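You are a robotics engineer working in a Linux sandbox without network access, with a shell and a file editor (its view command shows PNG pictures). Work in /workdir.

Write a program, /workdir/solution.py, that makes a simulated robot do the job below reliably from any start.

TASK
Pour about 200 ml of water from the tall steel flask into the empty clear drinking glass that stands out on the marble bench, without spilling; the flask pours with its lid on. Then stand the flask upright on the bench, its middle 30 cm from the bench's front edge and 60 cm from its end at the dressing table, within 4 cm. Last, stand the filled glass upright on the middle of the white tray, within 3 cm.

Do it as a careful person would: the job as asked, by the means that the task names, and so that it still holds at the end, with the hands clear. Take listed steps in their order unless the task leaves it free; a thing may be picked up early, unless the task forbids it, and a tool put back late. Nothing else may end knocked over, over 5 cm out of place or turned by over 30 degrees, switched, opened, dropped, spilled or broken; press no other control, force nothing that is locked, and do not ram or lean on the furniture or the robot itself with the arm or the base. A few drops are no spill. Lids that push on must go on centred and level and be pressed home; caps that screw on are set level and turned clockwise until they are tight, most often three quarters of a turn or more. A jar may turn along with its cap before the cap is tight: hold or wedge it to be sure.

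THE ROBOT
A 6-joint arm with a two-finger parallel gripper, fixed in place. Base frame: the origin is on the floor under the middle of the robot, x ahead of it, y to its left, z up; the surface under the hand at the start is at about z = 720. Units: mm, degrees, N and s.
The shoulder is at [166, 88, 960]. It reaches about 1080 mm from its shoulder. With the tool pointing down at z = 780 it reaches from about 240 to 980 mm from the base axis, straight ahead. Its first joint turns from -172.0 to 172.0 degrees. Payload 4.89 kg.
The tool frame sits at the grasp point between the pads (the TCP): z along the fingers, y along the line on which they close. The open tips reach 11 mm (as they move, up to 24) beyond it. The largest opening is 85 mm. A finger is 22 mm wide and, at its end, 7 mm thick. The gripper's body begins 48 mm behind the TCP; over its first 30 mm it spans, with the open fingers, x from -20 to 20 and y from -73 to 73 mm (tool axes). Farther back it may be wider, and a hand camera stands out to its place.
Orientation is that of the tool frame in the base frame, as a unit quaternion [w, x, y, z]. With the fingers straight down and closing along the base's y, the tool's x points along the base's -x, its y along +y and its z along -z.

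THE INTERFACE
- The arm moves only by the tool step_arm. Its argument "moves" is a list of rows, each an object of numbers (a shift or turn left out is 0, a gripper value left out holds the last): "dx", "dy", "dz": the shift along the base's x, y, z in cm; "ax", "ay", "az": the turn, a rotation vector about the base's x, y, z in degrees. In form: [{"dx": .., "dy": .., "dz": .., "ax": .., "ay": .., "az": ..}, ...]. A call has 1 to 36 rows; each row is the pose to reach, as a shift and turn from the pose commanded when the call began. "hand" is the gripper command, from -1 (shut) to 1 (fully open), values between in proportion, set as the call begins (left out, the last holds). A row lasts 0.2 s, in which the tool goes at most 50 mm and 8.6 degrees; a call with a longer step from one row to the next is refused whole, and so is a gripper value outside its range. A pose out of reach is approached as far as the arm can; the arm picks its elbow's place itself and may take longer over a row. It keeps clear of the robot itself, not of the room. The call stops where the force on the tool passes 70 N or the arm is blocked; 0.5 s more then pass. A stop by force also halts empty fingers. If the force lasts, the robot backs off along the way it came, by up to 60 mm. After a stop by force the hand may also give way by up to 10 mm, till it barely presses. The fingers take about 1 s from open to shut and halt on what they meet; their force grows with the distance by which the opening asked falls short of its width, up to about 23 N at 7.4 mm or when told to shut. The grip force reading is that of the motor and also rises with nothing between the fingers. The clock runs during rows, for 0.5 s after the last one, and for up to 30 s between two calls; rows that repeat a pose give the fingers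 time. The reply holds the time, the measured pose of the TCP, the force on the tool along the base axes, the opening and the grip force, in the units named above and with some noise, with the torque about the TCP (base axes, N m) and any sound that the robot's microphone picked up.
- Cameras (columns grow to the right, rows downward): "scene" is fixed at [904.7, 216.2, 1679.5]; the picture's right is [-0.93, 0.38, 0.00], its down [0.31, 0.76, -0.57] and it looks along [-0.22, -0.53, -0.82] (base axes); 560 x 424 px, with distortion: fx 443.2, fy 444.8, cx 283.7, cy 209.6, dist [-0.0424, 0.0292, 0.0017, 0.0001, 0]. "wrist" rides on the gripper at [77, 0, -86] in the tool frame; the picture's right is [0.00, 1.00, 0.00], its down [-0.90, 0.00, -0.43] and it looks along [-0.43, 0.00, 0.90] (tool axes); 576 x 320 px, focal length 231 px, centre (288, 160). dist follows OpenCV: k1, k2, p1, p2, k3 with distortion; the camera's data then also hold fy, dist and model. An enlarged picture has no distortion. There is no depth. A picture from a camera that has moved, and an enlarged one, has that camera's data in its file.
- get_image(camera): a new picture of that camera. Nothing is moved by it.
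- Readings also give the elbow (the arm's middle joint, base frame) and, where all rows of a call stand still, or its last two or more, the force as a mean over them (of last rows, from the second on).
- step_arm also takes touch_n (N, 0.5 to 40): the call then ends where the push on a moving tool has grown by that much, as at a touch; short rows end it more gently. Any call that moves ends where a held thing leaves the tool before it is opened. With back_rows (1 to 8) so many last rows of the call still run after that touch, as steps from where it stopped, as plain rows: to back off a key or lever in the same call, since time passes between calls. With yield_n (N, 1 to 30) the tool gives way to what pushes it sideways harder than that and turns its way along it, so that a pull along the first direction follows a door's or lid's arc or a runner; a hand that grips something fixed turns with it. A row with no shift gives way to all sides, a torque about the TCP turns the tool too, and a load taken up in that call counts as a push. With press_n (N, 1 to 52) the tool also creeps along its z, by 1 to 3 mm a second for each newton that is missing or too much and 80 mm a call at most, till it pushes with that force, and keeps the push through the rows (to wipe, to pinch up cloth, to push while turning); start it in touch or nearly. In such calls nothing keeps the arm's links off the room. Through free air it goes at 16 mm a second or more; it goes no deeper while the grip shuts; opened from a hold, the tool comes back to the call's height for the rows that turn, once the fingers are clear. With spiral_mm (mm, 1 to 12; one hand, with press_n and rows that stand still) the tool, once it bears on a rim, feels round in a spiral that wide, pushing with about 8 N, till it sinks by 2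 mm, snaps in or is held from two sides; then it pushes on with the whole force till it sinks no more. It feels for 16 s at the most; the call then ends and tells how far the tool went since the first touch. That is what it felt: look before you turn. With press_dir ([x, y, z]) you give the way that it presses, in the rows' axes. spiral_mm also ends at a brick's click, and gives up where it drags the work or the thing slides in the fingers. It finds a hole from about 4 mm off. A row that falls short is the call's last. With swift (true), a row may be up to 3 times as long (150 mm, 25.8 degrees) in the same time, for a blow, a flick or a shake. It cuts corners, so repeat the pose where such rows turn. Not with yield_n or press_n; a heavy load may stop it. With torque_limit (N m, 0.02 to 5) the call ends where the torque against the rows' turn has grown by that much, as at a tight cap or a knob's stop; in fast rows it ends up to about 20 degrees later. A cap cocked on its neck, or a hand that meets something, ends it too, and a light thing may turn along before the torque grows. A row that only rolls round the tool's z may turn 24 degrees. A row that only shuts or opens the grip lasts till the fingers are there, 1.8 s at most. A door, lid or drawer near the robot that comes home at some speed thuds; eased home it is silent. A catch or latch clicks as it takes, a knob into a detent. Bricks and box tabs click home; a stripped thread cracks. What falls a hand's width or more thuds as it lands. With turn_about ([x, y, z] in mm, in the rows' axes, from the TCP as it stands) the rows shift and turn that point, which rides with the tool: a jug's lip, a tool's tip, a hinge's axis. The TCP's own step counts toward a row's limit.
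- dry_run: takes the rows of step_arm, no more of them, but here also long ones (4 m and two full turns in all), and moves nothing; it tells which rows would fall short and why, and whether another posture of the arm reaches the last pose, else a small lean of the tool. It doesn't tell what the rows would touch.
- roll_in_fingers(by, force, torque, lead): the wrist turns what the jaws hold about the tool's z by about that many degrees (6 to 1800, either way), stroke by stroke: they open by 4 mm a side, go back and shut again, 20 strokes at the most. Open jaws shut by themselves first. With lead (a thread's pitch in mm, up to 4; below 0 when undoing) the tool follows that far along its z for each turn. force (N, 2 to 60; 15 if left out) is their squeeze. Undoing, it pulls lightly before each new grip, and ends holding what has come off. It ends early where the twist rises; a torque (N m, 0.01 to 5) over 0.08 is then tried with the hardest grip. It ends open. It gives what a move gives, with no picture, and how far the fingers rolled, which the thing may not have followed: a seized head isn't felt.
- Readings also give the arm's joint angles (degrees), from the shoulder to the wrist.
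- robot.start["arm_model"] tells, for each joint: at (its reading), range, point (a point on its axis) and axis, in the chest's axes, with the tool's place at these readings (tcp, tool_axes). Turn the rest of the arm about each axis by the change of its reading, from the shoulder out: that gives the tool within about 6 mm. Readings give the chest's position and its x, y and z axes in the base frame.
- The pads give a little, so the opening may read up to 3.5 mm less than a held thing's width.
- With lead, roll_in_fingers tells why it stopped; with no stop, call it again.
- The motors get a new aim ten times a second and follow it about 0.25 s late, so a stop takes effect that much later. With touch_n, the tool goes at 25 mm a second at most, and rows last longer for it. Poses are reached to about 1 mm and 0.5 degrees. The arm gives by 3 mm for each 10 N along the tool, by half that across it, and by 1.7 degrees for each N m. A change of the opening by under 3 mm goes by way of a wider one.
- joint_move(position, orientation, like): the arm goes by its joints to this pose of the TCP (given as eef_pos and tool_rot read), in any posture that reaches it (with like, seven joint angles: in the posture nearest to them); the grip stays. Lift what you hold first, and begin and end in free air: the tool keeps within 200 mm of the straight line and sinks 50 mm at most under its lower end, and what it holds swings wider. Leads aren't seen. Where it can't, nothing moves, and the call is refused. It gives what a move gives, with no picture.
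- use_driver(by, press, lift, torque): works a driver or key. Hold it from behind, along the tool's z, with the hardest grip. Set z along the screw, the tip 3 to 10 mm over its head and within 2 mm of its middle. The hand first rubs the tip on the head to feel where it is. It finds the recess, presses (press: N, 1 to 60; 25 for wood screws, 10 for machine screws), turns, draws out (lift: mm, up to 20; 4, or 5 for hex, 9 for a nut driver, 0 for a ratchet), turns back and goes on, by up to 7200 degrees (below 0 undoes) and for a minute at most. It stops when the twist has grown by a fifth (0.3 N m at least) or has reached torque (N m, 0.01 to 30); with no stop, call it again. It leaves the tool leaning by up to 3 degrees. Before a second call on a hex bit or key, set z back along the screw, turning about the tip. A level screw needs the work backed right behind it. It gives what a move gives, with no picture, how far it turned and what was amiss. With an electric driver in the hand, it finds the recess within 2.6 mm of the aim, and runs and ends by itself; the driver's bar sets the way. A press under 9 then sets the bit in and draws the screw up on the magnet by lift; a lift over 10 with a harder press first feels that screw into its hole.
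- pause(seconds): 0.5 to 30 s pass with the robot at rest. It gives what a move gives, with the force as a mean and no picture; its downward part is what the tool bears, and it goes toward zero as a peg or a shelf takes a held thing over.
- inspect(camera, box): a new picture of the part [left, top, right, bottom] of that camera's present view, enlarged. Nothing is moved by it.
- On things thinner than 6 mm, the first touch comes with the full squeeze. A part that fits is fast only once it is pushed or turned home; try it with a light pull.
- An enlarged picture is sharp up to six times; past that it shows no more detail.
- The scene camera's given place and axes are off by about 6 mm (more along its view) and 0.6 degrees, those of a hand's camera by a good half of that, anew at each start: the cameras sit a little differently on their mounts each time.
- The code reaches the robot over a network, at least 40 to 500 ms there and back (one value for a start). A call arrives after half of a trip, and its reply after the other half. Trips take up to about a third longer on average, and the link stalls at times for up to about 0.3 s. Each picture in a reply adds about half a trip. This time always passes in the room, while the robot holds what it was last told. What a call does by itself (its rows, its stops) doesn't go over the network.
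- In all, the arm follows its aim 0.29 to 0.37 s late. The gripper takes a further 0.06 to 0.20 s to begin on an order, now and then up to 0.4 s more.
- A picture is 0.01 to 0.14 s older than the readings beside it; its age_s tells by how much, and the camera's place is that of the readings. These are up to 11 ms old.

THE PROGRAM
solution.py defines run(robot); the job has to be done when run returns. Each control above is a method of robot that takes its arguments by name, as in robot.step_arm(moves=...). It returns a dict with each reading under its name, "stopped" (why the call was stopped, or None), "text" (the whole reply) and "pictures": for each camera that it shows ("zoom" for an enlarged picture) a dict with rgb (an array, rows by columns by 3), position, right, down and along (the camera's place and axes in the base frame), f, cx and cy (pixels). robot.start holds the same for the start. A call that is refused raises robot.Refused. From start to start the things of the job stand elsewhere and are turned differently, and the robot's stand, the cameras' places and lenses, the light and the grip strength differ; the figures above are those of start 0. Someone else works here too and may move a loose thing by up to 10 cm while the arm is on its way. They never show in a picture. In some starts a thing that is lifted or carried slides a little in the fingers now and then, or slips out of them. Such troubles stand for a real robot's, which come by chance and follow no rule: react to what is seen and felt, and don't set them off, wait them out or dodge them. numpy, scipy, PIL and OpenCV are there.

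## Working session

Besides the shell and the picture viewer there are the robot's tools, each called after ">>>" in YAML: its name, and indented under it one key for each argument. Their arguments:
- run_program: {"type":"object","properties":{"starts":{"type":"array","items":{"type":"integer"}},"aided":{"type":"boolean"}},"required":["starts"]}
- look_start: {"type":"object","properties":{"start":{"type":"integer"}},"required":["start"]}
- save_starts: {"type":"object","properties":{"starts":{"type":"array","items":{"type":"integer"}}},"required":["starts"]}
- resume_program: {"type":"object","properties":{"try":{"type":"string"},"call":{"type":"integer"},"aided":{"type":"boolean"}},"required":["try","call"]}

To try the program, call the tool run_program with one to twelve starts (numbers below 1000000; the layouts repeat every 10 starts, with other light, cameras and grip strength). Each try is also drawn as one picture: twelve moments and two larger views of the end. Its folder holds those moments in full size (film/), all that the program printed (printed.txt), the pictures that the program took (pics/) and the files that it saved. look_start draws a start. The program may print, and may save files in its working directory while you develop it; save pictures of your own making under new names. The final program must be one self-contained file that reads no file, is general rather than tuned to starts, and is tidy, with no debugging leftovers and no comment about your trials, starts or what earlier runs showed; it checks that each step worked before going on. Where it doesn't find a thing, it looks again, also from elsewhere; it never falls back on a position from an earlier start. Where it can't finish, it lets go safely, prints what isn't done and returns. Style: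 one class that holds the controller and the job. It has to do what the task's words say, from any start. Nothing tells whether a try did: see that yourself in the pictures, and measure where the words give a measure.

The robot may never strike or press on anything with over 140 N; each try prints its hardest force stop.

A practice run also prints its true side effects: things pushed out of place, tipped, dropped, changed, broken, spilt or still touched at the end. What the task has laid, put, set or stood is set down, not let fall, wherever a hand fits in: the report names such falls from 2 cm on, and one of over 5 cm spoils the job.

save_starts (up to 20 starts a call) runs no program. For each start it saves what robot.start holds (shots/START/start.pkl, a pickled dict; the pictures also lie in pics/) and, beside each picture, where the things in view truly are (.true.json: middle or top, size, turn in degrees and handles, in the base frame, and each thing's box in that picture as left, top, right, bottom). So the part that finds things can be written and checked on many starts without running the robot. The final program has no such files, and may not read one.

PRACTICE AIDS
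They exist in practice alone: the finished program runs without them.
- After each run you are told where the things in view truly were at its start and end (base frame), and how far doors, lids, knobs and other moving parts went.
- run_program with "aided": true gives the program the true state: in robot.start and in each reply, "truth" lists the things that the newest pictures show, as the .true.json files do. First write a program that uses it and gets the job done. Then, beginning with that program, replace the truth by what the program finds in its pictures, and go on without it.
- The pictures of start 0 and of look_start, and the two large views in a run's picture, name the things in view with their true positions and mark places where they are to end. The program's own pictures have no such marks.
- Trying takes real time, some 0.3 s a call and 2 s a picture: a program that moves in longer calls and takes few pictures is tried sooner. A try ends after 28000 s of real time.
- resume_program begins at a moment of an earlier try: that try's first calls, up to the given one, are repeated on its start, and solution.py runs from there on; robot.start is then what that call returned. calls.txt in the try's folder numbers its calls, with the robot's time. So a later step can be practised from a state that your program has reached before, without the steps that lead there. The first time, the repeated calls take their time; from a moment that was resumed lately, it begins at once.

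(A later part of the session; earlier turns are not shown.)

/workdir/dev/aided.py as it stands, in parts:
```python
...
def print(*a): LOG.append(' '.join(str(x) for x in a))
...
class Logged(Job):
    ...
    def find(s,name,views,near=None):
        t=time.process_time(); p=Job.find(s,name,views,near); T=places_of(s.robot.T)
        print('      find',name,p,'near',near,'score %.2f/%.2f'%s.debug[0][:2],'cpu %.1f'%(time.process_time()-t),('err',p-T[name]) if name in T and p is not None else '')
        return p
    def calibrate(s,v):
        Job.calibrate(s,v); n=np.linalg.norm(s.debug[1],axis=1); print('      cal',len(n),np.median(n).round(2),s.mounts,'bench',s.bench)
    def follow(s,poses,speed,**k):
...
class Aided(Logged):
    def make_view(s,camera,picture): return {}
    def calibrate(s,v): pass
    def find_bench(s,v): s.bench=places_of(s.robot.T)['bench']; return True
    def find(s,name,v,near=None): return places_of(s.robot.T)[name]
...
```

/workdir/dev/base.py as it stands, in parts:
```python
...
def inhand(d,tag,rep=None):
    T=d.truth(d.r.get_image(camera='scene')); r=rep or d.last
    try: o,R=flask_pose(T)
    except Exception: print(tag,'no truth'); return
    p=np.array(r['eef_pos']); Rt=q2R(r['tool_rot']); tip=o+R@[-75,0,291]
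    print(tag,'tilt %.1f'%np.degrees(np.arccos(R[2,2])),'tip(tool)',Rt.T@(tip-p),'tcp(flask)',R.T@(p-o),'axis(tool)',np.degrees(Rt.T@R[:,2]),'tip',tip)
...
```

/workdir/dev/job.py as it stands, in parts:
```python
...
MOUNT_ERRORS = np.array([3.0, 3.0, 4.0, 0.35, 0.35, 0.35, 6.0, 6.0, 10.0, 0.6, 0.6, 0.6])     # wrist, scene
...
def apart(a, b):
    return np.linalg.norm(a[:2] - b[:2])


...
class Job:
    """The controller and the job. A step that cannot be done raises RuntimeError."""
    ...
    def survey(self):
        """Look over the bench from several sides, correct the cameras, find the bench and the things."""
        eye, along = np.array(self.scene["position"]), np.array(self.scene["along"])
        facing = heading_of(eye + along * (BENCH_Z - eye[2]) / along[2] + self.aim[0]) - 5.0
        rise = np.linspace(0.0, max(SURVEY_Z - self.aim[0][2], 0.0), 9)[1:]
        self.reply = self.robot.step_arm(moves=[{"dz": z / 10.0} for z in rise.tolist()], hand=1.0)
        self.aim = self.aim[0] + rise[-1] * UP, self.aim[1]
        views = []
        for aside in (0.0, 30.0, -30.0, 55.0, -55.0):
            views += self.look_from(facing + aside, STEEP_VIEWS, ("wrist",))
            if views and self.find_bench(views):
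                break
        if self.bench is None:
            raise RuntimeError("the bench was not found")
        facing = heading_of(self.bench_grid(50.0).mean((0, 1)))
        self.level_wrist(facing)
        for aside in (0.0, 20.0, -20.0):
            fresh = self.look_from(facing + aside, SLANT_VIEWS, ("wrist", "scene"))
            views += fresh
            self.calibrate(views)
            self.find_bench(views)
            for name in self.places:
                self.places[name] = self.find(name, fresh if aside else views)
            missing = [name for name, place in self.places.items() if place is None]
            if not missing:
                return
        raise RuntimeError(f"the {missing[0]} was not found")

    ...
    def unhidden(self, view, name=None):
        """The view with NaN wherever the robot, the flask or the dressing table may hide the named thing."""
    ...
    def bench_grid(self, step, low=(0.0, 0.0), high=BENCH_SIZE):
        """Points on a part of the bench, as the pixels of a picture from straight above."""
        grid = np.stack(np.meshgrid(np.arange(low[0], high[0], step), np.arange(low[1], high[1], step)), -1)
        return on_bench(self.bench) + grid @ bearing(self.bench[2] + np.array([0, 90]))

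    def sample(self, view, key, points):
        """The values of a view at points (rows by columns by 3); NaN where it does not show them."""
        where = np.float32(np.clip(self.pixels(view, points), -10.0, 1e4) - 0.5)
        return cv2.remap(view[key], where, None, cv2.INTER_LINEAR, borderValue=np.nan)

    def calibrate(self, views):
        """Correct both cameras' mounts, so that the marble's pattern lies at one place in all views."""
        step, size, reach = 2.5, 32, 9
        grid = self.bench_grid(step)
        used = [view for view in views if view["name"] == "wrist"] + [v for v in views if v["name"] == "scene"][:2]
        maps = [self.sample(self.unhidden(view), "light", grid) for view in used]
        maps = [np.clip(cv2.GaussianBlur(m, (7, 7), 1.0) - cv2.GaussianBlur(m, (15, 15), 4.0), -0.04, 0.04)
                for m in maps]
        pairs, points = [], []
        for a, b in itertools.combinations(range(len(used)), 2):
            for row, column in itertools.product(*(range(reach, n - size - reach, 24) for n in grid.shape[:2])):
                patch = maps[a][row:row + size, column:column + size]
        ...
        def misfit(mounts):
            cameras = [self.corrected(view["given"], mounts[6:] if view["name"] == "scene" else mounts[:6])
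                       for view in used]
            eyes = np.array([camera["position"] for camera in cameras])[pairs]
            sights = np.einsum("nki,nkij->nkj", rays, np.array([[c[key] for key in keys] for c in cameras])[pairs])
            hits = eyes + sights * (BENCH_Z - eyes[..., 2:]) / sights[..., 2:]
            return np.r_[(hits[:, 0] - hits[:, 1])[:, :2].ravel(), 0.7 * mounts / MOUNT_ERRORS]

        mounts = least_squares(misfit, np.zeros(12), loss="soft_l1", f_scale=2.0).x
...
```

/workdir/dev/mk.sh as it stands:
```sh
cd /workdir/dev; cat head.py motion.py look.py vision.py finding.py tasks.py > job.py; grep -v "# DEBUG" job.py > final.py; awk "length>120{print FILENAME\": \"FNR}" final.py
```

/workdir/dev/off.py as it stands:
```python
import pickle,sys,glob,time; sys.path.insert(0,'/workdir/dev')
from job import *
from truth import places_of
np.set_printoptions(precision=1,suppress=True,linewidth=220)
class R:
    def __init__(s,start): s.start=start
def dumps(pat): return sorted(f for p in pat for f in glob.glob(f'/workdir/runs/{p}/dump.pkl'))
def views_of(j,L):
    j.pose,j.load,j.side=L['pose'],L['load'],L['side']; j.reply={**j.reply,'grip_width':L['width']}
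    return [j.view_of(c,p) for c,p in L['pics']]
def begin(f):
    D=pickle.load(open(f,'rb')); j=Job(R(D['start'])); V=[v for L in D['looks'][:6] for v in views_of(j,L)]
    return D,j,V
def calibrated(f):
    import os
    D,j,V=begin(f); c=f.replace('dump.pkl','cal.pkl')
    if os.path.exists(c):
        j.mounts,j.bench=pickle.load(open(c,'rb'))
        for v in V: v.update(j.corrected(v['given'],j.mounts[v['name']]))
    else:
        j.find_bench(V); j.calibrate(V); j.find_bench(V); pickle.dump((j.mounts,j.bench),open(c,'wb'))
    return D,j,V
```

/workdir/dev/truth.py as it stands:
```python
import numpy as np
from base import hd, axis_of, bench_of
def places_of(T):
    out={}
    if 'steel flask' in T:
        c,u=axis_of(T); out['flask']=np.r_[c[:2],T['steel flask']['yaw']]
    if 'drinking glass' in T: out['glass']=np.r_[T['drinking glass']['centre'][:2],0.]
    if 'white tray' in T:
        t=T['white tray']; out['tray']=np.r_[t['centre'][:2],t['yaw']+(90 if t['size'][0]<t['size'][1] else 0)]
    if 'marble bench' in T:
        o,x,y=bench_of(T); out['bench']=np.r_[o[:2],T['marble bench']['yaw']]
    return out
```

>>> run_program:
  starts: [84]
  aided: true

```text
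start 84: the program crashed; ended at 216 s after 110 calls; force stops 0; side effects: none; picture: runs/047_start84/film.png
truly, at the start (base frame, mm): steel flask middle [828.0, -388.0, 866.0], turned -124.0 degrees; drinking glass middle [530.0, -164.0, 786.0], turned 93.0 degrees; marble bench top [700.0, -395.0, 720.0], turned -90.0 degrees; white tray middle [907.0, 67.0, 729.0], turned -10.0 degrees; flask lid middle [837.0, -375.0, 1012.0], turned -124.0 degrees
truly, at the end (base frame, mm): steel flask middle [829.0, -390.0, 866.0], turned -122.0 degrees; marble bench top [700.0, -395.0, 720.0], turned -90.0 degrees; white tray middle [907.0, 67.0, 729.0], turned -10.0 degrees; flask lid middle [837.0, -376.0, 1012.0], turned -122.0 degrees
calls 110 t 215.7
Traceback (most recent call last):
  File "solution.py", line 3, in run
    def run(robot): aided.go(aided.Logged, robot)
                    ~~~~~~~~^^^^^^^^^^^^^^^^^^^^^
  File "/workdir/dev/aided.py", line 75, in go
    try: j.run()
         ~~~~~^^
  File "/workdir/dev/job.py", line 1193, in run
    self.persist(steps[0][1])
    ~~~~~~~~~~~~^^^^^^^^^^^^^
  File "/workdir/dev/job.py", line 1181, in persist
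    step()
    ~~~~^^
  File "/workdir/dev/job.py", line 995, in pour
    self.take_flask(to_pour=True)
    ~~~~~~~~~~~~~~~^^^^^^^^^^^^^^
  File "/workdir/dev/job.py", line 913, in take_flask
    elif self.take("flask", lambda: self.loop_pose(self.places["flask"], self.side)):
         ~~~~~~~~~^^^^^^^^^^^^^^^^^^^^^^^^^^^^^^^^^^^^^^^^^^^^^^^^^^^^^^^^^^^^^^^^^^
  File "/workdir/dev/aided.py", line 62, in g
    try: r=f(s,*a,**k)
           ~^^^^^^^^^^
  File "/workdir/dev/job.py", line 791, in take
    if not self.travel(shifted(grip_pose(), -STAND_OFF), watch=name):
           ~~~~~~~~~~~^^^^^^^^^^^^^^^^^^^^^^^^^^^^^^^^^^^^^^^^^^^^^^
  File "/workdir/dev/job.py", line 382, in travel
    return not watch or self.still_there(watch)
                        ~~~~~~~~~~~~~~~~^^^^^^^
  File "/workdir/dev/aided.py", line 62, in g
    try: r=f(s,*a,**k)
           ~^^^^^^^^^^
  File "/workdir/dev/job.py", line 475, in still_there
    old, new = self.places[name], self.look_again(name)
                                  ~~~~~~~~~~~~~~~^^^^^^
  File "/workdir/dev/job.py", line 467, in look_again
    old, views = self.places[name], self.look(name, cameras)
                                    ~~~~~~~~~^^^^^^^^^^^^^^^
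  File "/workdir/dev/aided.py", line 31, in look
    V=Job.look(s,name,cameras)
  File "/workdir/dev/job.py", line 421, in look
    reply = self.robot.inspect(camera=camera, box=box) if box else self.robot.get_image(camera=camera)
                                                                   ~~~~~~~~~~~~~~~~~~~~^^^^^^^^^^^^^^^
  File "/workdir/dev/aided.py", line 20, in g
    assert s.n<MAXN
           ^^^^^^^^
AssertionError
```

```bash
cd /workdir; cp solution_v046.py solution.py; grep -v "look \|find " runs/047_start84/log.txt | cut -c1-230 | head -90
```

```text
#1 t2 step_arm 8 {'hand': 1.0} p [558.8, -44.7, 1230.1] F [-0.8, 0.1, 0.0] M [-0.01, -0.01, -0.02] w 85.1 q5 90 q6 -21  
#2 t4 step_arm 8  p [461.3, 193.3, 1230.8] F [-0.3, 0.5, -0.3] M [0.02, -0.04, 0.0] w 85.1 q5 93 q6 37  
#4 t8 step_arm 13  p [462.4, -189.6, 1230.5] F [0.5, -0.3, -0.3] M [0.01, 0.01, 0.03] w 85.1 q5 85 q6 -68  
#6 t12 joint_move   p [571.8, -239.0, 1280.1] F [0.6, -0.5, -0.1] M [0.01, 0.03, -0.02] w 85.1 q5 -61 q6 -0  
#7 t15 step_arm 10  p [413.3, -407.4, 1229.8] F [-0.6, -0.2, 0.0] M [-0.02, -0.01, 0.02] w 85.1 q5 -78 q6 -8  
#10 t18 step_arm 12  p [539.7, -344.9, 1230.5] F [0.0, 0.2, -0.9] M [-0.02, 0.01, 0.0] w 85.1 q5 -39 q6 -75  
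#13 t22 step_arm 17  p [659.0, -6.9, 1230.4] F [0.3, -0.2, -1.1] M [0.01, -0.03, 0.02] w 85.1 q5 -130 q6 56  
#16 t25 step_arm 10  p [558.4, -44.7, 1230.1] F [0.2, 0.6, 0.4] M [0.04, -0.02, 0.03] w 85.1 q5 -68 q6 -16  
      cal 620 0.87 {'wrist': array([ 1.4, -0.6,  4.7, -0. ,  0. , -0. ]), 'scene': array([-34.2,   2.4,  45.9,   0.3,   1.8,  -0.3])} bench [307.5 215.  270. ]
<< plan_hook (1, 0)
>> take ('flask',)
#19 t37 step_arm 7 {'hand': 0.2941176470588236} p [558.5, -44.7, 1230.1] F [0.0, -0.14, -0.21] M [-0.03, 0.01, -0.01] w 55.2 q5 -68 q6 -16  
#20 t39 step_arm 6  p [557.6, -45.7, 1230.0] F [-0.1, 0.2, 1.6] M [-0.03, 0.0, 0.02] w 55.2 q5 -57 q6 -0  
#21 t42 step_arm 14  p [716.4, -386.8, 1149.6] F [0.3, -0.6, -0.2] M [0.02, 0.01, -0.01] w 55.2 q5 -81 q6 90  
<< still_there True
#24 t52 step_arm 11 {'touch_n': 4.0} p [716.6, -385.7, 932.2] F [-0.4, 0.0, -0.1] M [0.0, 0.0, 0.0] w 55.2 q5 -82 q6 90  
<< still_there True
#27 t55 step_arm 4  p [730.9, -406.0, 932.0] F [-0.3, -1.0, 0.2] M [0.01, 0.03, 0.04] w 55.2 q5 -79 q6 90  
<< still_there True
#30 t57 step_arm 1  p [730.1, -408.5, 931.8] F [0.4, -0.4, 0.2] M [0.0, 0.0, 0.0] w 55.2 q5 -77 q6 90  
#31 t60 step_arm 22 {'touch_n': 2.0} p [761.0, -427.9, 931.9] F [0.5, 0.3, 0.7] M [0.0, 0.0, 0.02] w 55.2 q5 -78 q6 90 STOP stopped in row 14: the force on the tool changed by as much as was ask 
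#32 t62 step_arm 7 {'hand': 0.2941176470588236} p [760.9, -428.0, 931.8] F [0.01, 0.02, 0.21] M [0.0, 0.01, -0.01] w 55.2 q5 -78 q6 90  
#33 t63 step_arm 1  p [760.9, -428.0, 931.8] F [-0.15, 0.12, -0.23] M [0.01, 0.01, -0.02] w 55.2 q5 -78 q6 90  
#34 t64 pause  {'seconds': 1.0} p [760.9, -428.0, 931.8] F [-0.04, -0.33, -0.06] M [-0.01, -0.01, 0.0] w 55.2 q5 -78 q6 90  
#35 t72 step_arm 34 {'touch_n': 1.5} p [676.2, -374.2, 932.1] F [0.1, -0.1, 0.2] M [-0.01, 0.01, -0.02] w 55.2 q5 -75 q6 90  
>> search ('flask',)
#36 t74 step_arm 6  p [676.4, -372.8, 1150.7] F [-0.3, -0.4, 1.5] M [0.0, 0.02, -0.01] w 55.2 q5 -75 q6 90  
#37 t77 step_arm 13  p [681.8, -254.8, 1190.6] F [0.1, -0.4, -0.1] M [-0.05, 0.02, 0.01] w 55.2 q5 -100 q6 -0  
#38 t80 step_arm 9  p [681.8, -255.6, 1189.3] F [-0.5, -0.3, 0.3] M [0.01, -0.01, -0.01] w 55.2 q5 -98 q6 4  
#41 t81 step_arm 4  p [681.5, -255.0, 1190.9] F [0.4, -0.4, 0.5] M [-0.01, 0.01, -0.02] w 55.2 q5 -100 q6 -0  
#42 t83 step_arm 6  p [639.7, -371.6, 1190.3] F [-0.1, -0.4, -0.2] M [0.03, 0.01, 0.02] w 55.2 q5 -27 q6 0  
#43 t86 step_arm 9  p [639.7, -371.4, 1189.8] F [0.2, 0.2, -0.3] M [0.01, 0.04, 0.06] w 55.2 q5 -38 q6 -37  
<< search None
<< take False
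<< plan_hook (1, 0)
>> take ('flask',)
#46 t90 step_arm 7 {'hand': 0.2941176470588236} p [639.7, -371.3, 1189.8] F [-0.12, -0.04, -0.06] M [0.0, 0.02, -0.03] w 55.2 q5 -38 q6 -37  
#47 t91 step_arm 4  p [639.8, -371.5, 1190.2] F [0.0, -0.2, 0.5] M [0.01, -0.01, 0.01] w 55.2 q5 -26 q6 -0  
#48 t95 step_arm 14  p [715.5, -385.5, 1150.2] F [0.8, 0.6, 0.0] M [0.0, 0.0, -0.02] w 55.2 q5 -81 q6 90  
<< still_there True
#51 t105 step_arm 11 {'touch_n': 4.0} p [716.0, -386.4, 932.1] F [0.3, 0.2, -0.2] M [-0.01, -0.02, 0.0] w 55.2 q5 -81 q6 90  
<< still_there True
#54 t107 step_arm 4  p [737.7, -409.0, 931.3] F [-0.4, 0.1, 1.0] M [-0.06, 0.03, 0.02] w 55.2 q5 -79 q6 90  
<< still_there True
#57 t109 step_arm 1  p [730.2, -409.2, 932.8] F [-0.6, -0.8, 0.1] M [0.03, -0.01, -0.02] w 55.2 q5 -75 q6 90  
#58 t112 step_arm 22 {'touch_n': 2.0} p [761.7, -428.4, 932.7] F [-0.3, -1.1, 0.2] M [-0.02, 0.02, 0.02] w 55.2 q5 -76 q6 90 STOP stopped in row 15: the force on the tool changed by as much as was ask 
#59 t114 step_arm 7 {'hand': 0.2941176470588236} p [761.6, -428.4, 932.6] F [-0.05, 0.19, -0.05] M [0.0, -0.02, -0.01] w 55.2 q5 -76 q6 90  
#60 t115 step_arm 1  p [761.6, -428.4, 932.6] F [0.07, 0.18, -0.1] M [0.02, -0.01, -0.01] w 55.2 q5 -76 q6 90  
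#61 t117 pause  {'seconds': 1.0} p [761.6, -428.4, 932.6] F [0.03, 0.18, 0.08] M [-0.02, 0.01, -0.01] w 55.2 q5 -76 q6 90  
#62 t124 step_arm 34 {'touch_n': 1.5} p [676.4, -376.3, 932.9] F [-0.2, 0.7, -0.7] M [-0.01, 0.01, 0.01] w 55.2 q5 -73 q6 90  
>> search ('flask',)
#63 t126 step_arm 6  p [676.7, -376.8, 1150.2] F [-0.4, 0.7, 0.7] M [0.02, -0.03, -0.01] w 55.2 q5 -73 q6 90  
#64 t130 step_arm 13  p [681.8, -256.6, 1190.4] F [1.2, 0.2, -0.5] M [-0.03, 0.0, 0.0] w 55.2 q5 -100 q6 -0  
#65 t132 step_arm 9  p [681.9, -255.2, 1190.7] F [0.2, -0.1, 0.2] M [0.02, -0.02, -0.03] w 55.2 q5 -98 q6 4  
#68 t134 step_arm 4  p [682.4, -255.5, 1190.7] F [-1.0, 1.1, -0.7] M [0.02, 0.0, -0.02] w 55.2 q5 -100 q6 -0  
#69 t135 step_arm 6  p [640.5, -371.8, 1191.3] F [-0.6, -0.1, 1.2] M [0.02, 0.01, -0.01] w 55.2 q5 -27 q6 -0  
#70 t138 step_arm 9  p [640.7, -371.3, 1190.8] F [-0.6, -0.4, 0.8] M [0.01, -0.01, 0.02] w 55.2 q5 -38 q6 -37  
<< search None
<< take False
<< plan_hook (1, 0)
>> take ('flask',)
#75 t144 step_arm 7 {'hand': 0.2941176470588236} p [640.6, -371.4, 1190.9] F [-0.07, 0.03, 0.07] M [0.03, -0.03, -0.02] w 55.2 q5 -38 q6 -37  
#76 t146 step_arm 4  p [639.9, -371.5, 1191.1] F [0.0, 1.0, 0.3] M [-0.03, -0.01, 0.01] w 55.2 q5 -27 q6 0  
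#77 t149 step_arm 14  p [716.0, -388.6, 1150.7] F [0.3, 0.8, 0.0] M [0.0, -0.02, 0.01] w 55.2 q5 -80 q6 90  
<< still_there True
#80 t160 step_arm 11 {'touch_n': 4.0} p [716.5, -389.8, 932.8] F [0.0, 0.1, -0.1] M [-0.01, 0.0, -0.02] w 55.2 q5 -80 q6 90  
<< still_there True
#83 t162 step_arm 4  p [732.9, -411.2, 932.4] F [-0.3, -0.3, 0.8] M [0.03, -0.01, 0.03] w 55.2 q5 -75 q6 90  
<< still_there True
#86 t164 step_arm 1  p [730.7, -411.8, 932.7] F [-0.5, 0.3, 0.7] M [0.02, -0.02, 0.02] w 55.2 q5 -75 q6 90  
#87 t168 step_arm 22 {'touch_n': 2.0} p [762.5, -430.5, 931.8] F [-0.5, -0.4, 0.2] M [-0.01, -0.02, -0.02] w 55.2 q5 -76 q6 90 STOP stopped in row 15: the force on the tool changed by as much as was ask 
#88 t170 step_arm 7 {'hand': 0.2941176470588236} p [762.5, -430.6, 931.8] F [-0.24, 0.05, 0.03] M [-0.01, -0.02, -0.01] w 55.2 q5 -76 q6 90  
#89 t170 step_arm 1  p [762.5, -430.6, 931.8] F [0.27, -0.19, -0.05] M [0.0, 0.02, 0.05] w 55.2 q5 -76 q6 90  
#90 t172 pause  {'seconds': 1.0} p [762.5, -430.6, 931.8] F [0.17, -0.17, 0.14] M [0.0, 0.0, -0.02] w 55.2 q5 -76 q6 90  
#91 t179 step_arm 34 {'touch_n': 1.5} p [676.2, -379.2, 932.6] F [0.4, -0.6, 0.4] M [0.02, -0.02, 0.0] w 55.2 q5 -73 q6 90  
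>> search ('flask',)
#92 t181 step_arm 6  p [677.2, -378.6, 1151.4] F [-0.1, -0.4, 0.8] M [-0.01, 0.03, -0.04] w 55.2 q5 -73 q6 90  
#93 t184 step_arm 13  p [682.1, -256.2, 1190.5] F [0.0, -0.1, -0.3] M [-0.03, -0.01, -0.01] w 55.2 q5 -100 q6 0  
#94 t187 step_arm 9  p [681.5, -257.0, 1189.8] F [-0.8, 0.5, -0.2] M [-0.05, 0.01, 0.0] w 55.2 q5 -98 q6 4  
#97 t189 step_arm 4  p [681.6, -257.0, 1190.4] F [-0.1, 0.7, -0.7] M [0.02, 0.0, 0.02] w 55.2 q5 -100 q6 -0  
#98 t190 step_arm 6  p [639.3, -372.8, 1189.7] F [0.1, -0.1, 0.3] M [-0.02, 0.03, 0.02] w 55.2 q5 -27 q6 -1  
#99 t193 step_arm 9  p [639.4, -372.6, 1190.3] F [-0.6, 0.1, -0.6] M [0.0, 0.0, 0.01] w 55.2 q5 -38 q6 -37  
<< search None
<< take False
<< plan_hook (1, 0)
>> take ('flask',)
#104 t200 step_arm 7 {'hand': 0.2941176470588236} p [639.5, -372.7, 1190.6] F [-0.18, -0.15, -0.16] M [0.01, -0.01, -0.04] w 55.2 q5 -38 q6 -37  
#105 t202 step_arm 4  p [639.7, -373.1, 1190.8] F [-0.4, 0.8, -0.8] M [-0.01, -0.01, 0.0] w 55.2 q5 -26 q6 -0  
#106 t206 step_arm 14  p [716.3, -390.0, 1150.5] F [0.0, 1.0, 0.3] M [0.0, 0.01, -0.03] w 55.2 q5 -78 q6 90  
<< still_there True
```

```bash
cd /workdir/dev; grep "find " ../runs/047_start84/log.txt | head -8 | cut -c1-200; grep -h "  cal " ../runs/*/log.txt | sed 's/array//g; s/bench.*//' | awk '!s[$0]++' | tail -75 | cut -c1-150; grep -n "DEBUG" vision.py
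```

```text
      find flask [ 836.7 -373.6  235.2] near None score 2.90/9.75 cpu 2.8 ('err', array([  0.1,   1.7, 359.2]))
      find glass [ 531. -163.    0.] near None score 2.01/8.17 cpu 3.6 ('err', array([1., 1., 0.]))
      find tray [905.5  69.9  80.9] near None score 3.43/7.96 cpu 1.2 ('err', array([-1.5,  2.9,  0.9]))
      find flask [ 835.8 -374.3  236.1] near [ 836.7 -373.6  235.2] score 0.36/1.77 cpu 0.7 ('err', array([ -0.8,   1. , 360.1]))
      find flask [ 822.1 -371.9  236.4] near [ 835.8 -374.3  236.1] score 0.41/1.94 cpu 0.7 ('err', array([-14.4,   3.5, 360.4]))
      find flask [ 820.4 -371.4  238.1] near [ 822.1 -371.9  236.4] score 0.44/1.76 cpu 0.8 ('err', array([-16.2,   4. , 362.1]))
      find flask [ 837.1 -373.5  235.2] near [ 820.4 -371.4  238.1] score 0.62/4.08 cpu 1.5 ('err', array([ -0.5,   1.9, 359.2]))
      find flask [ 837.7 -376.3  233.7] near [ 837.1 -373.5  235.2] score 0.34/1.77 cpu 0.5 ('err', array([  0.2,  -0.9, 357.7]))
      cal 561 1.32 {'wrist': ([-0.5,  1.1, -0.1,  0.2,  0.1, -0.1]), 'scene': ([ 4.9, -6.2,  2.8,  0.2, -0.6,  0.6])} 
      cal 1194 0.79 {'wrist': ([ 1.5, -1.4, -2.5, -0.3, -0.2,  0.4]), 'scene': ([-0.4, -3.9,  8.1, -0.4,  0.2,  0.4])} 
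      cal 974 0.86 {'wrist': ([ 0.1, -0.2,  2.5, -0.1,  0.3,  0.2]), 'scene': ([ 1.3, -0.6, -0. ,  0.2, -0.1,  0.3])} 
      cal 849 0.78 {'wrist': ([ 0.6, -1. ,  3.9,  0.1,  0.2, -0. ]), 'scene': ([ 0.7, -3. ,  4.7, -0.2, -0.5,  0. ])} 
      cal 968 0.45 {'wrist': ([ 0.7,  3.2, -0.2, -0.1,  0.2,  0.2]), 'scene': ([ 0.9, -2.4, -9.8,  0.1, -0.4,  0.2])} 
      cal 758 0.66 {'wrist': ([ 0.6,  2. , -0.3, -0.1,  0. ,  0.1]), 'scene': ([-0.3, -0.8, -1.5,  0.1, -0.5,  0.8])} 
      cal 1353 0.83 {'wrist': ([ 0.2, -1.7,  6. , -0.3, -0.2, -0.4]), 'scene': ([-1.9,  0.9,  1.1,  0.3, -0.5, -0. ])} 
      cal 671 1.07 {'wrist': ([ 1. ,  0.5,  2.8, -0.2, -0.1,  0.5]), 'scene': ([-3.7, 10.2, -7.3,  0.3, -0.8, -0. ])} 
      cal 883 0.75 {'wrist': ([-1.6, -0.3, -4.6,  0.3,  0.1, -0.1]), 'scene': ([  0.2,  -3. , -10.8,  -0.9,   0.1,   0. ])} 
      cal 821 0.73 {'wrist': ([-2.7,  0.6,  0.3, -0.5,  0.2, -0.2]), 'scene': ([-0. , -3.9, -0.2, -0.4, -0.1, -0.3])} 
      cal 1172 0.74 {'wrist': ([-1.2,  1.8,  2.9, -0.2,  0. ,  0. ]), 'scene': ([ 2.9, -2.9,  2.8, -0.3,  0.1,  0. ])} 
      cal 848 0.62 {'wrist': ([-0.4, -1.2,  3.2, -0.3, -0.2, -0.1]), 'scene': ([  2.7,  -4.1, -12.5,   0.2,   0. ,   0.4])} 
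      cal 907 0.9 {'wrist': ([-1.5, -2. , -2.7, -0.1,  0.2, -0.2]), 'scene': ([ 0.2,  5.2, 10.8,  0.3, -0.1, -0.3])} 
      cal 1376 0.58 {'wrist': ([ 2. , -4. ,  0.6,  0.3,  0.2,  0. ]), 'scene': ([ 3.4, -4.3, -3.5, -0.1,  0.3, -0.1])} 
      cal 751 0.57 {'wrist': ([ 0.8,  0.3,  4.5,  0.2, -0.3, -0.1]), 'scene': ([ 1. , -0.3,  5.3,  0.4,  0.5, -0.1])} 
      cal 577 0.47 {'wrist': ([ 0.8,  1.4,  1.8,  0.2, -0.2, -0.2]), 'scene': ([-1.8,  4.5, -4.9, -0.6, -0.6, -0.1])} 
      cal 1422 0.64 {'wrist': ([ 0.4, -0.1, -2.7, -0. ,  0.2,  0.1]), 'scene': ([ 1.8, -5.2, -4. , -0.2,  0.1,  0.4])} 
      cal 749 0.61 {'wrist': ([ 4.7, -2.1, -0.6, -0.3, -0.2, -0. ]), 'scene': ([-2.8,  5.5, -1.6, -0.2,  0.3, -0.1])} 
      cal 717 0.62 {'wrist': ([ 0.8, -1. , -9.4, -0.2,  0.1, -0.1]), 'scene': ([ 4.5, -2.6,  7.4,  0.3, -0.2,  0.5])} 
      cal 817 0.62 {'wrist': ([-2.9,  0.7,  0.5,  0.2,  0. ,  0.1]), 'scene': ([ 6.9,  1.1,  4. ,  0.2, -0.8,  0.3])} 
      cal 867 0.61 {'wrist': ([-3.4,  1.8,  0.8,  0.2, -0. , -0.1]), 'scene': ([-2.3, -0.4, -1.3, -0.1,  0. ,  0.4])} 
      cal 869 0.84 {'wrist': ([ 1.1,  2.4, -5. ,  0.4,  0.2,  0.1]), 'scene': ([ 1. ,  1.3, -3.5, -0.3, -0.2,  0.4])} 
      cal 717 0.66 {'wrist': ([ 0.4, -1.3, -9.3, -0.3,  0.1, -0.1]), 'scene': ([ 5.5, -2.2,  7.6,  0.4, -0.3,  0.5])} 
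      cal 739 0.76 {'wrist': ([ 0.9,  2.9,  2.7, -0. ,  0.2, -0.1]), 'scene': ([ 0.2,  4.7, 12.3, -0.4,  0.4,  0.4])} 
      cal 1337 0.68 {'wrist': ([ 1.3,  0.6,  1.5, -0.1,  0. ,  0. ]), 'scene': ([-2.4,  0.1,  0.1,  0.3,  0.2,  0.2])} 
      cal 1326 0.69 {'wrist': ([ 1.3,  0.6,  1.5, -0.1,  0. ,  0. ]), 'scene': ([-2.5, -0.2,  0.2,  0.2,  0.2,  0.2])} 
      cal 1163 0.59 {'wrist': ([ 0.1,  3.1, -3.9, -0.2, -0.1, -0. ]), 'scene': ([ 0.1,  0.1,  0.2,  0.9, -0.2, -0.8])} 
      cal 766 2.21 {'wrist': ([-2.4,  0.4, -0.5, -0.3,  0.1,  0.3]), 'scene': ([  5.4,  -4.3, -10.6,  -0.4,   0.1,   0.3])} 
      cal 555 0.97 {'wrist': ([-6. ,  2. ,  2. , -0.1,  0.1,  0.2]), 'scene': ([ 2.7, -3.6, -0.7, -0.5, -0.2, -0.2])} 
      cal 1110 1.37 {'wrist': ([ 2.6, -1.7, -4.6,  0.3, -0.3, -0.2]), 'scene': ([-0.6,  4. ,  1.6,  0. , -0.4, -0.7])} 
      cal 1065 0.53 {'wrist': ([ 0.4,  2.8, -1.6, -0.1, -0.3,  0.3]), 'scene': ([-7.5,  1.8,  9.9, -0.2, -0.2,  0.2])} 
      cal 1119 2.51 {'wrist': ([-0.1,  4.1,  2.1,  0.1,  0.2,  0.2]), 'scene': ([ 6.9, -1.6,  6.5,  0.3, -0.2,  0.5])} 
      cal 810 0.5 {'wrist': ([ 0. ,  0.3, -3.7, -0.1, -0. , -0.1]), 'scene': ([ 1.7,  0.5, -6.1,  0.2,  0.4,  0.7])} 
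      cal 1250 0.64 {'wrist': ([-2.2, -4.9,  0.1, -0.5,  0.1, -0.1]), 'scene': ([ 3.8,  0.5,  7. ,  0.1, -0.3,  0.5])} 
      cal 718 0.82 {'wrist': ([-1.7, -3.7, -2.7, -0.2,  0.2, -0.5]), 'scene': ([ 3.1, -1.8, -2.6, -0.4,  0.2, -0. ])} 
      cal 985 1.26 {'wrist': ([-0.1, -0.2, -5.5,  0.1, -0. ,  0.4]), 'scene': ([ 3. , -1.1,  0.9, -0.1,  0. ,  0.5])} 
      cal 922 0.59 {'wrist': ([ 0.5, -0.7, -4.3, -0.3, -0.2,  0. ]), 'scene': ([-2.8,  1.2,  4.1,  0.1, -0.2, -0.2])} 
      cal 1270 0.82 {'wrist': ([ 2. , -3.6, -2.4, -0.1, -0.3, -0. ]), 'scene': ([-4.5,  0.9, 12.7,  0.1,  0.2, -0.1])} 
      cal 896 0.84 {'wrist': ([-1.9, -3.6,  3.1, -0.1, -0.4, -0.2]), 'scene': ([ 0.5, -2.8,  0.9, -0.6, -0.2,  0.2])} 
      cal 765 0.77 {'wrist': ([ 2.8, -1. , -2.1, -0. , -0.3, -0.2]), 'scene': ([-3.7,  6.6,  4.9,  0. , -0. , -0.2])} 
      cal 947 1.06 {'wrist': ([-2.1,  1.2, -3.5,  0.1,  0.1,  0.1]), 'scene': ([ 6.4,  4.1, 10.2,  0.2, -0.8,  0.3])} 
      cal 696 0.8 {'wrist': ([-2. ,  0.1,  2.8,  0.3,  0.1,  0. ]), 'scene': ([-2.6, -7.9,  1.3,  0.4, -0. , -0.5])} 
      cal 554 0.97 {'wrist': ([-6.3,  1.8,  2.2, -0.1,  0.1,  0.2]), 'scene': ([ 3.7, -4.6, -0.7, -0.6, -0.3, -0.2])} 
      cal 1169 0.82 {'wrist': ([-1.1, -0.7, -3.9,  0.3,  0.1, -0.4]), 'scene': ([3.3, 5.4, 4.3, 0.8, 0.1, 0.2])} 
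      cal 1679 0.88 {'wrist': ([ 1.2, -0. , -1.3, -0.2, -0.2,  0.5]), 'scene': ([ 5.8, -8.2, -5.2, -0. , -0.3,  0.8])} 
      cal 603 1.17 {'wrist': ([ 3.9, -1.1, -2. ,  0. , -0.2,  0.3]), 'scene': ([ 1.6, -2.5,  4.2,  0.2,  0.6,  0.5])} 
      cal 929 0.86 {'wrist': ([-3. , -6.4, -2. ,  0. , -0. ,  0. ]), 'scene': ([-1.4,  0.1,  9.6, -0.3, -0.6,  0.1])} 
      cal 886 0.72 {'wrist': ([ 0.7,  1.8, -5. , -0. , -0.2, -0.3]), 'scene': ([ 6.5,  2.1, -2.9,  0. , -0.2,  0.2])} 
      cal 607 0.77 {'wrist': ([ 1.1,  3.7, -5.9, -0.2, -0.2, -0.2]), 'scene': ([ 1. , -0. , -3.8, -0. ,  0.9,  0.5])} 
      cal 1890 0.72 {'wrist': ([  2.9,   1.9, -10.3,  -0.2,   0. ,   0.1]), 'scene': ([-4.5,  5.4, -2.9,  0. ,  0. ,  0.6])} 
      cal 787 0.96 {'wrist': ([-1.7,  1.7, -7.4,  0. , -0. , -0.3]), 'scene': ([ 1.3, -0.2,  2.8,  0.1, -0.7,  0.1])} 
      cal 1867 1.12 {'wrist': ([ 1.6,  3.1, -2.4,  0. ,  0.1,  0.5]), 'scene': ([-0.5, -0. ,  5.9, -0.1,  0.1,  0.4])} 
      cal 1153 0.54 {'wrist': ([ 1.1, -0.2,  4.5,  0.2, -0.3, -0.3]), 'scene': ([ 0.5, -4.6,  1.3,  0.3, -0.7, -0.1])} 
      cal 1931 1.16 {'wrist': ([ 2.7, -1.5, -4.9,  0.3, -0.3, -0.2]), 'scene': ([ 0.5,  3.4,  1.2, -0. , -0.5, -0.7])} 
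      cal 1981 0.58 {'wrist': ([ 0.8,  2.9, -1.8, -0. , -0.3,  0.3]), 'scene': ([-7. ,  1.4,  9.7, -0.2, -0.2,  0.2])} 
      cal 1181 0.59 {'wrist': ([ 0.1,  3. , -3.9, -0.2, -0.1, -0.1]), 'scene': ([ 0.1,  0.7,  0.4,  1. , -0.2, -0.8])} 
      cal 620 0.87 {'wrist': ([ 1.4, -0.6,  4.7, -0. ,  0. , -0. ]), 'scene': ([-34.2,   2.4,  45.9,   0.3,   1.8,  -0.3])} 
105:        self.debug = pairs, misfit(mounts)[:-12].reshape(-1, 2), misfit(0 * mounts)[:-12].reshape(-1, 2)  # DEBUG
137:        self.debug_bench = front.max(), end.max(), np.r_[corners[end.argmax(), :2], heading]  # DEBUG
```

```bash
cd /workdir/dev; cat > t_cal.py <<'E'
from off import *
f=dumps([sys.argv[1]])[0]
D=pickle.load(open(f,'rb')); j=Job(R(D['start']))
L=[]
for l in D['looks']:
    if l['name'] is not None: break
    L.append(l)
V=[v for l in L for v in views_of(j,l)]
j.find_bench(V)
grid=j.bench_grid(2.5)
used=[v for v in V if v['name']=='wrist']+[v for v in V if v['name']=='scene']
maps=[j.sample(j.unhidden(v),'light',grid) for v in used]
maps=[np.clip(cv2.GaussianBlur(m,(7,7),1.0)-cv2.GaussianBlur(m,(15,15),4.0),-.04,.04) for m in maps]
ims=[np.uint8(np.nan_to_num(m/.08+.5)*255)[::-1] for m in maps]
while len(ims)%4: ims.append(0*ims[0])
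cv2.imwrite('cal_maps.png',np.vstack([np.hstack(ims[i:i+4]) for i in range(0,len(ims),4)]))
j.calibrate(V); print(j.mounts); print([type(x) for x in j.debug])
E
python3 t_cal.py '047*'
```

```text
{'wrist': array([ 1.4, -0.6,  4.7, -0. ,  0. , -0. ]), 'scene': array([-34.2,   2.4,  45.9,   0.3,   1.8,  -0.3])}
[<class 'numpy.ndarray'>, <class 'numpy.ndarray'>, <class 'numpy.ndarray'>]
```

View /workdir/dev/cal_maps.png

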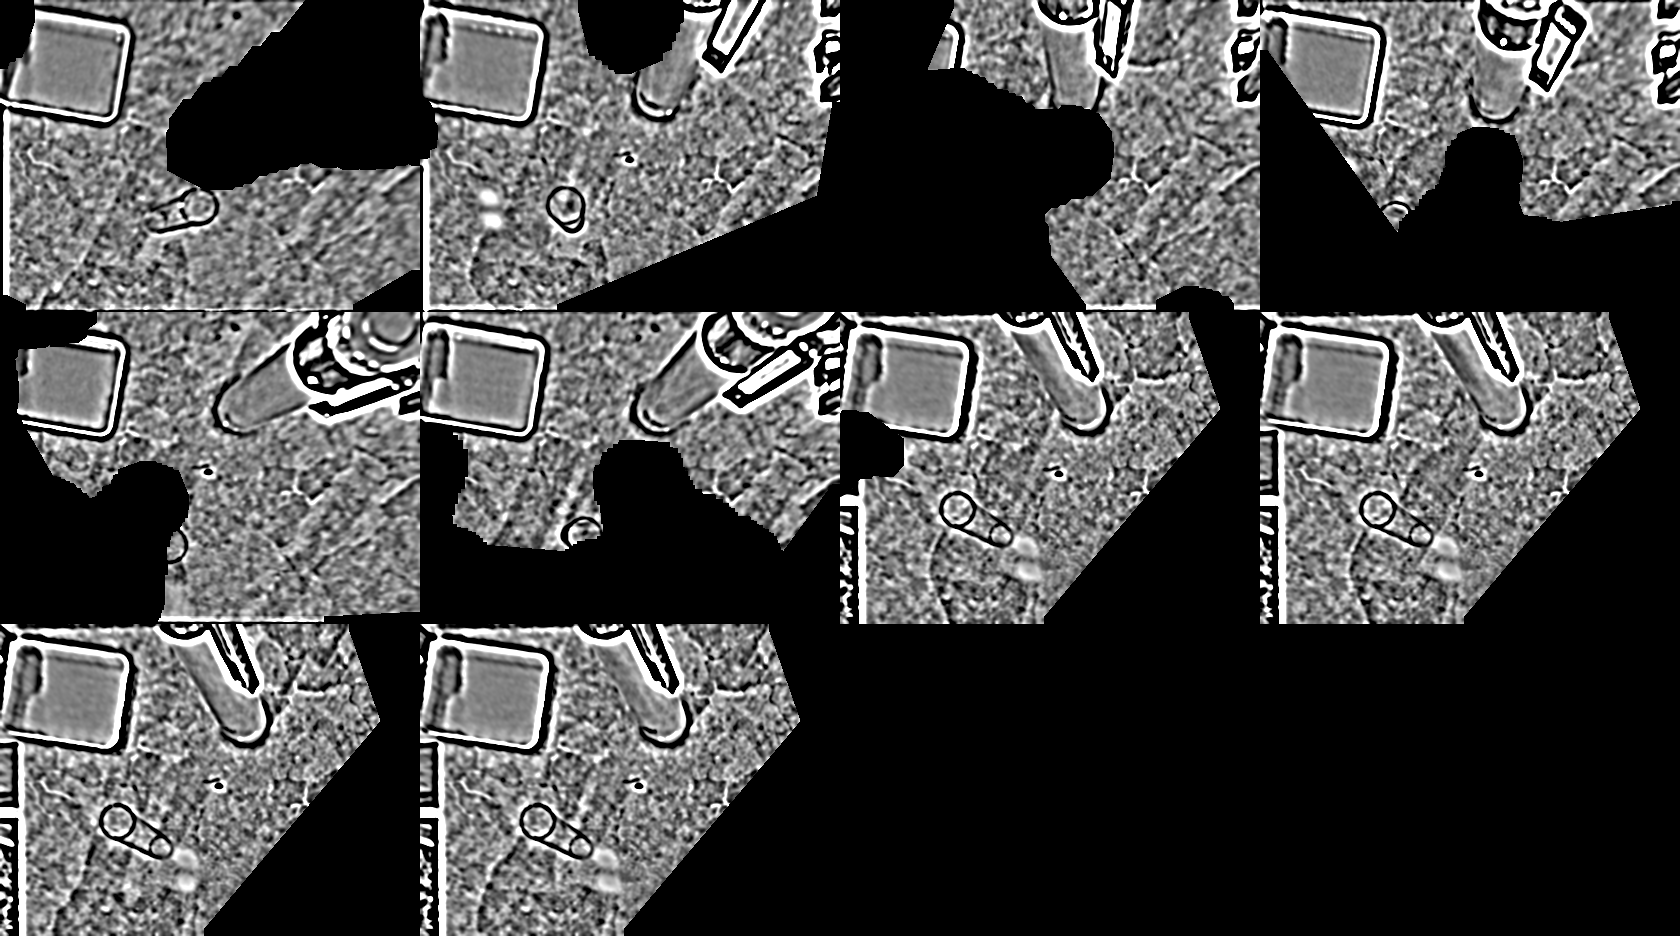

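```bash
cd /workdir/dev; cp job.py job_old.py; python3 - <<'E'
def edit(f,*pairs):
    t=open(f).read()
    for a,b in pairs:
        assert t.count(a)==1,(f,a)
        t=t.replace(a,b)
    open(f,'w').write(t)
edit('vision.py',
('''    def calibrate(self, views):
        """Correct both cameras' mounts, so that the marble's pattern lies at one place in all views."""
        step, size, reach = 2.5, 32, 9
''','''    def calibrate(self, views, mismatch):
        """Correct both cameras' mounts, so that the marble's pattern lies at one place in all views.

        The views may disagree by up to mismatch (mm) before that.
        """
        step, size = 2.5, 32
        reach = int(mismatch / step)
'''),
('''            return np.r_[(hits[:, 0] - hits[:, 1])[:, :2].ravel(), 0.7 * mounts / MOUNT_ERRORS]
''','''            prior = np.tile(0.14 * mounts / MOUNT_ERRORS, 25)     # in small shares, so that it is no outlier
            return np.r_[(hits[:, 0] - hits[:, 1])[:, :2].ravel(), prior]
'''),
('misfit(mounts)[:-12].reshape(-1, 2), misfit(0 * mounts)[:-12]','misfit(mounts)[:-300].reshape(-1, 2), misfit(0 * mounts)[:-300]'),
)
edit('look.py',('''            self.calibrate(views)
''','''            for mismatch in (50.0, 15.0):
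                self.calibrate(views, mismatch)
'''))
edit('aided.py',('''    def calibrate(s,v):
        Job.calibrate(s,v)''','''    def calibrate(s,v,m):
        Job.calibrate(s,v,m)'''),('def calibrate(s,v): pass','def calibrate(s,v,m): pass'))
edit('fake.py',('def calibrate(s,v): pass','def calibrate(s,v,m): pass'))
E
sh mk.sh; cat > t_cal2.py <<'E'
from off import *
import job_old, os
from multiprocessing import Pool
def one(f):
    D=pickle.load(open(f,'rb')); L=[]
    for l in D['looks']:
        if l['name'] is not None or sum(len(x['pics'])==2 for x in L)>=4: break
        L.append(l)
    if sum(len(x['pics'])==2 for x in L)<4: return f+' -'
    T=places_of(L[-1]['T']); s=f.split('/')[-2][4:]+' '
    if len(T)<3: return f+' no truth'
    for new in (0,1):
        j=(Job if new else job_old.Job)(R(D['start'])); V=[v for l in L for v in views_of(j,l)]
        j.find_bench(V); t=time.process_time()
        if new: j.calibrate(V,50.); m1=j.mounts['scene']; j.calibrate(V,15.)
        else: j.calibrate(V)
        t=time.process_time()-t
        nw=sum(v['name']=='wrist' for v in V); P,r,r0=j.debug; sc=P[:,1]>=nw; good=np.linalg.norm(r,axis=1)<2.5
        j.places['flask']=T['flask']; e=[]
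        for cam in ('scene','wrist'):
          for n in ('flask','glass'):
            p=j.find(n,[v for v in V if v['name']==cam],T[n]+(3,3,0)); e.append(99 if p is None else apart(p,T[n]))
        s+=f" | sc {(good&sc).sum():3d}/{sc.sum():3d} w {(good&~sc).sum():3d}/{(~sc).sum():3d} err "+' '.join('%2.0f'%x for x in e)
    return s+f" off {np.median(np.linalg.norm(r0[sc&good],axis=1)):.0f} {j.mounts['scene']} {t:.1f}s"
with Pool(2) as p:
    for s in p.imap(one,dumps(sys.argv[1:])): print(s,flush=True)
E
OMP_NUM_THREADS=1 OPENBLAS_NUM_THREADS=1 timeout 570 python3 t_cal2.py '047*' '045*' '044*' '041*' '040*' 2>&1 | cut -c1-200
```

```text
start73  | sc 594/752 w 403/606 err  4  0  2  1 | sc 640/780 w 482/700 err  4  0  2  1 off 9 [-2.5 -0.3 -0.2  0.2  0.2  0.2] 1.6s
start75  | sc 140/234 w 772/929 err  3  2  2  2 | sc 888/981 w 832/990 err  2  2  3  2 off 35 [ 0.9  1.2 -0.5  1.  -0.3 -0.7] 1.9s
start70  | sc 112/264 w 285/490 err  4  1  1  0 | sc 157/370 w 336/564 err  2  0  1  0 off 10 [ 1.  -1.2 -9.4 -0.3  0.3  0.2] 1.6s
start71  | sc 119/205 w 250/354 err  1  0  2  1 | sc 130/203 w 320/424 err  3  0  2  1 off 9 [10.2 -4.6 -2.5 -0.6 -0.6 -0. ] 0.9s
start72  | sc 476/749 w 199/390 err  5  0  2  1 | sc 598/833 w 279/487 err  3  0  3  1 off 13 [ 0.5  5.   1.9  0.1 -0.4 -0.6] 1.1s
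start74  | sc 401/467 w 514/598 err  1  1  2  1 | sc 430/521 w 509/602 err  1  1  2  1 off 15 [-5.3  2.4  9.8 -0.1 -0.3  0.3] 1.2s
start76  | sc 261/487 w 345/662 err  1  1  2  1 | sc 285/494 w 394/736 err  1  1  2  1 off 10 [ 5.4  3.4  6.4  0.6 -0.1  0.4] 1.6s
start77  | sc 329/438 w 283/372 err  1  0  3  1 | sc 379/475 w 369/461 err  1  0  3  1 off 10 [ 0.8  0.6 -6.1  0.3  0.4  0.7] 1.1s
start78  | sc 675/784 w 356/467 err  3  1  2  1 | sc 827/902 w 495/629 err  4  0  2  1 off 8 [ 3.1  1.2  7.2  0.1 -0.3  0.5] 1.2s
start79  | sc 137/234 w 391/488 err  2  2  4  1 | sc 177/305 w 479/597 err  1  0  4  1 off 9 [ 2.   3.6 -3.3 -0.1  0.2 -0.1] 0.9s
start10  | sc 324/503 w 301/495 err  1  0  0  0 | sc 339/530 w 348/587 err  1  0  1  0 off 5 [ 3.9  0.1  0.9 -0.  -0.   0.5] 1.0s
start11  | sc 422/531 w 340/400 err  1  0  1  0 | sc 497/578 w 454/518 err  1  0  1  0 off 7 [-2.6  1.2  4.   0.1 -0.2 -0.2] 1.2s
start13  | sc 563/677 w 390/569 err  4  2  1  1 | sc 647/725 w 507/733 err  4  3  1  2 off 5 [-4.8  0.  12.3  0.1  0.2 -0.1] 1.3s
/workdir/runs/044_start15/dump.pkl -
start16  | sc 230/318 w 365/581 err  1  1  1  0 | sc 368/531 w 527/737 err  1  1  1  0 off 17 [ 3.3 -1.   0.9 -0.5 -0.3  0.3] 1.3s
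start18  | sc 223/309 w 314/464 err  1  1  2  1 | sc 335/413 w 424/574 err  1  1  2  1 off 12 [-2.4  6.2  3.8  0.  -0.1 -0.2] 1.1s
start62  | sc 401/582 w 193/363 err  4  2  2  2 | sc 488/609 w 264/421 err  4  2  4  2 off 9 [ 5.6  3.8 10.3  0.2 -0.8  0.3] 1.3s
start7  | sc 308/358 w 245/351 err  1  1  2  0 | sc 356/420 w 313/437 err  1  1  2  0 off 20 [-2.5 -6.3  1.4  0.5 -0.  -0.5] 1.1s
start71  | sc 118/198 w 251/356 err  2  0  1  1 | sc 120/192 w 324/425 err  2  0  1  1 off 8 [10.2 -4.5 -2.4 -0.6 -0.6 -0.1] 0.9s
start8  | sc 464/595 w 464/581 err  1  2  2  2 | sc 559/706 w 586/711 err  1  2  1  2 off 13 [4.3 5.4 3.9 0.8 0.1 0.3] 1.5s
start15  | sc 538/658 w 782/1021 err  1  1  3  1 | sc 576/728 w 944/1189 err  2  1  3  1 off 8 [ 6.3 -8.8 -5.2 -0.1 -0.3  0.8] 2.1s
start201  | sc 124/218 w 285/388 err  0  1  1  0 | sc 171/284 w 398/502 err  2  1  1  0 off 11 [-1.3 -2.5  5.3  0.1  0.7  0.5] 1.3s
start203  | sc 291/336 w 429/587 err  4  1  1  1 | sc 634/698 w 531/753 err  4  1  1  1 off 24 [-1.7  0.3  9.9 -0.3 -0.6  0.1] 1.9s
start204  | sc 280/398 w 367/488 err  2  1  1  1 | sc 341/409 w 382/507 err  1  2  1  1 off 4 [ 6.  -0.1 -3.7 -0.1 -0.1  0.2] 1.4s
start205  | sc 163/254 w 294/353 err  2  2  3  1 | sc 512/605 w 317/377 err  2  2  4  1 off 26 [ 2.7  0.5 -2.2  0.   0.9  0.6] 1.3s
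start207  | sc 699/749 w 916/1151 err  4  2  4  1 | sc 748/832 w 956/1214 err  4  2  4  1 off 12 [-4.4  5.  -2.9  0.   0.   0.6] 2.8s
start209  | sc 184/282 w 413/493 err  2  1  3  1 | sc 181/243 w 403/487 err  2  1  3  1 off 13 [ 3.1  0.7  3.5  0.1 -0.8  0.1] 0.9s
start215  | sc 570/730 w 891/1142 err  2  1  4  1 | sc 586/741 w 970/1253 err  2  1  4  1 off 6 [-3.2  0.5  5.3 -0.1  0.3  0.3] 1.5s
start219  | sc 541/628 w 441/519 err  1  2  1  3 | sc 679/801 w 515/620 err  1  2  1  2 off 19 [ 1.1 -4.3  1.1  0.3 -0.7 -0.1] 2.1s
start72  | sc 742/1053 w 487/876 err  4  0  2  1 | sc 849/1149 w 614/1041 err  4  0  2  1 off 14 [ 0.8  4.7  1.3  0.  -0.5 -0.7] 2.5s
start74  | sc 649/746 w 1058/1230 err  0  1  2  0 | sc 693/799 w 1076/1273 err  0  1  2  0 off 14 [-6.2  2.1  9.4 -0.2 -0.3  0.3] 1.7s
start75  | sc 140/240 w 784/941 err  3  2  2  2 | sc 882/963 w 814/964 err  3  2  2  2 off 35 [ 1.   1.2 -0.5  1.  -0.3 -0.7] 1.7s
start84  | sc  25/ 91 w 413/529 err 15 14  2  1 | sc 315/427 w 464/590 err  1  2  2  1 off 28 [-5.8 -6.6 17.5  0.5 -0.2  0.9] 1.1s
```

```bash
cd /workdir/dev; sed -i 's/for mismatch in (50.0, 15.0):/for mismatch in (60.0, 15.0):/' look.py; sh mk.sh; cp final.py /workdir/solution.py; cp final.py /workdir/solution_v048.py
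```

```text
(no output)
```

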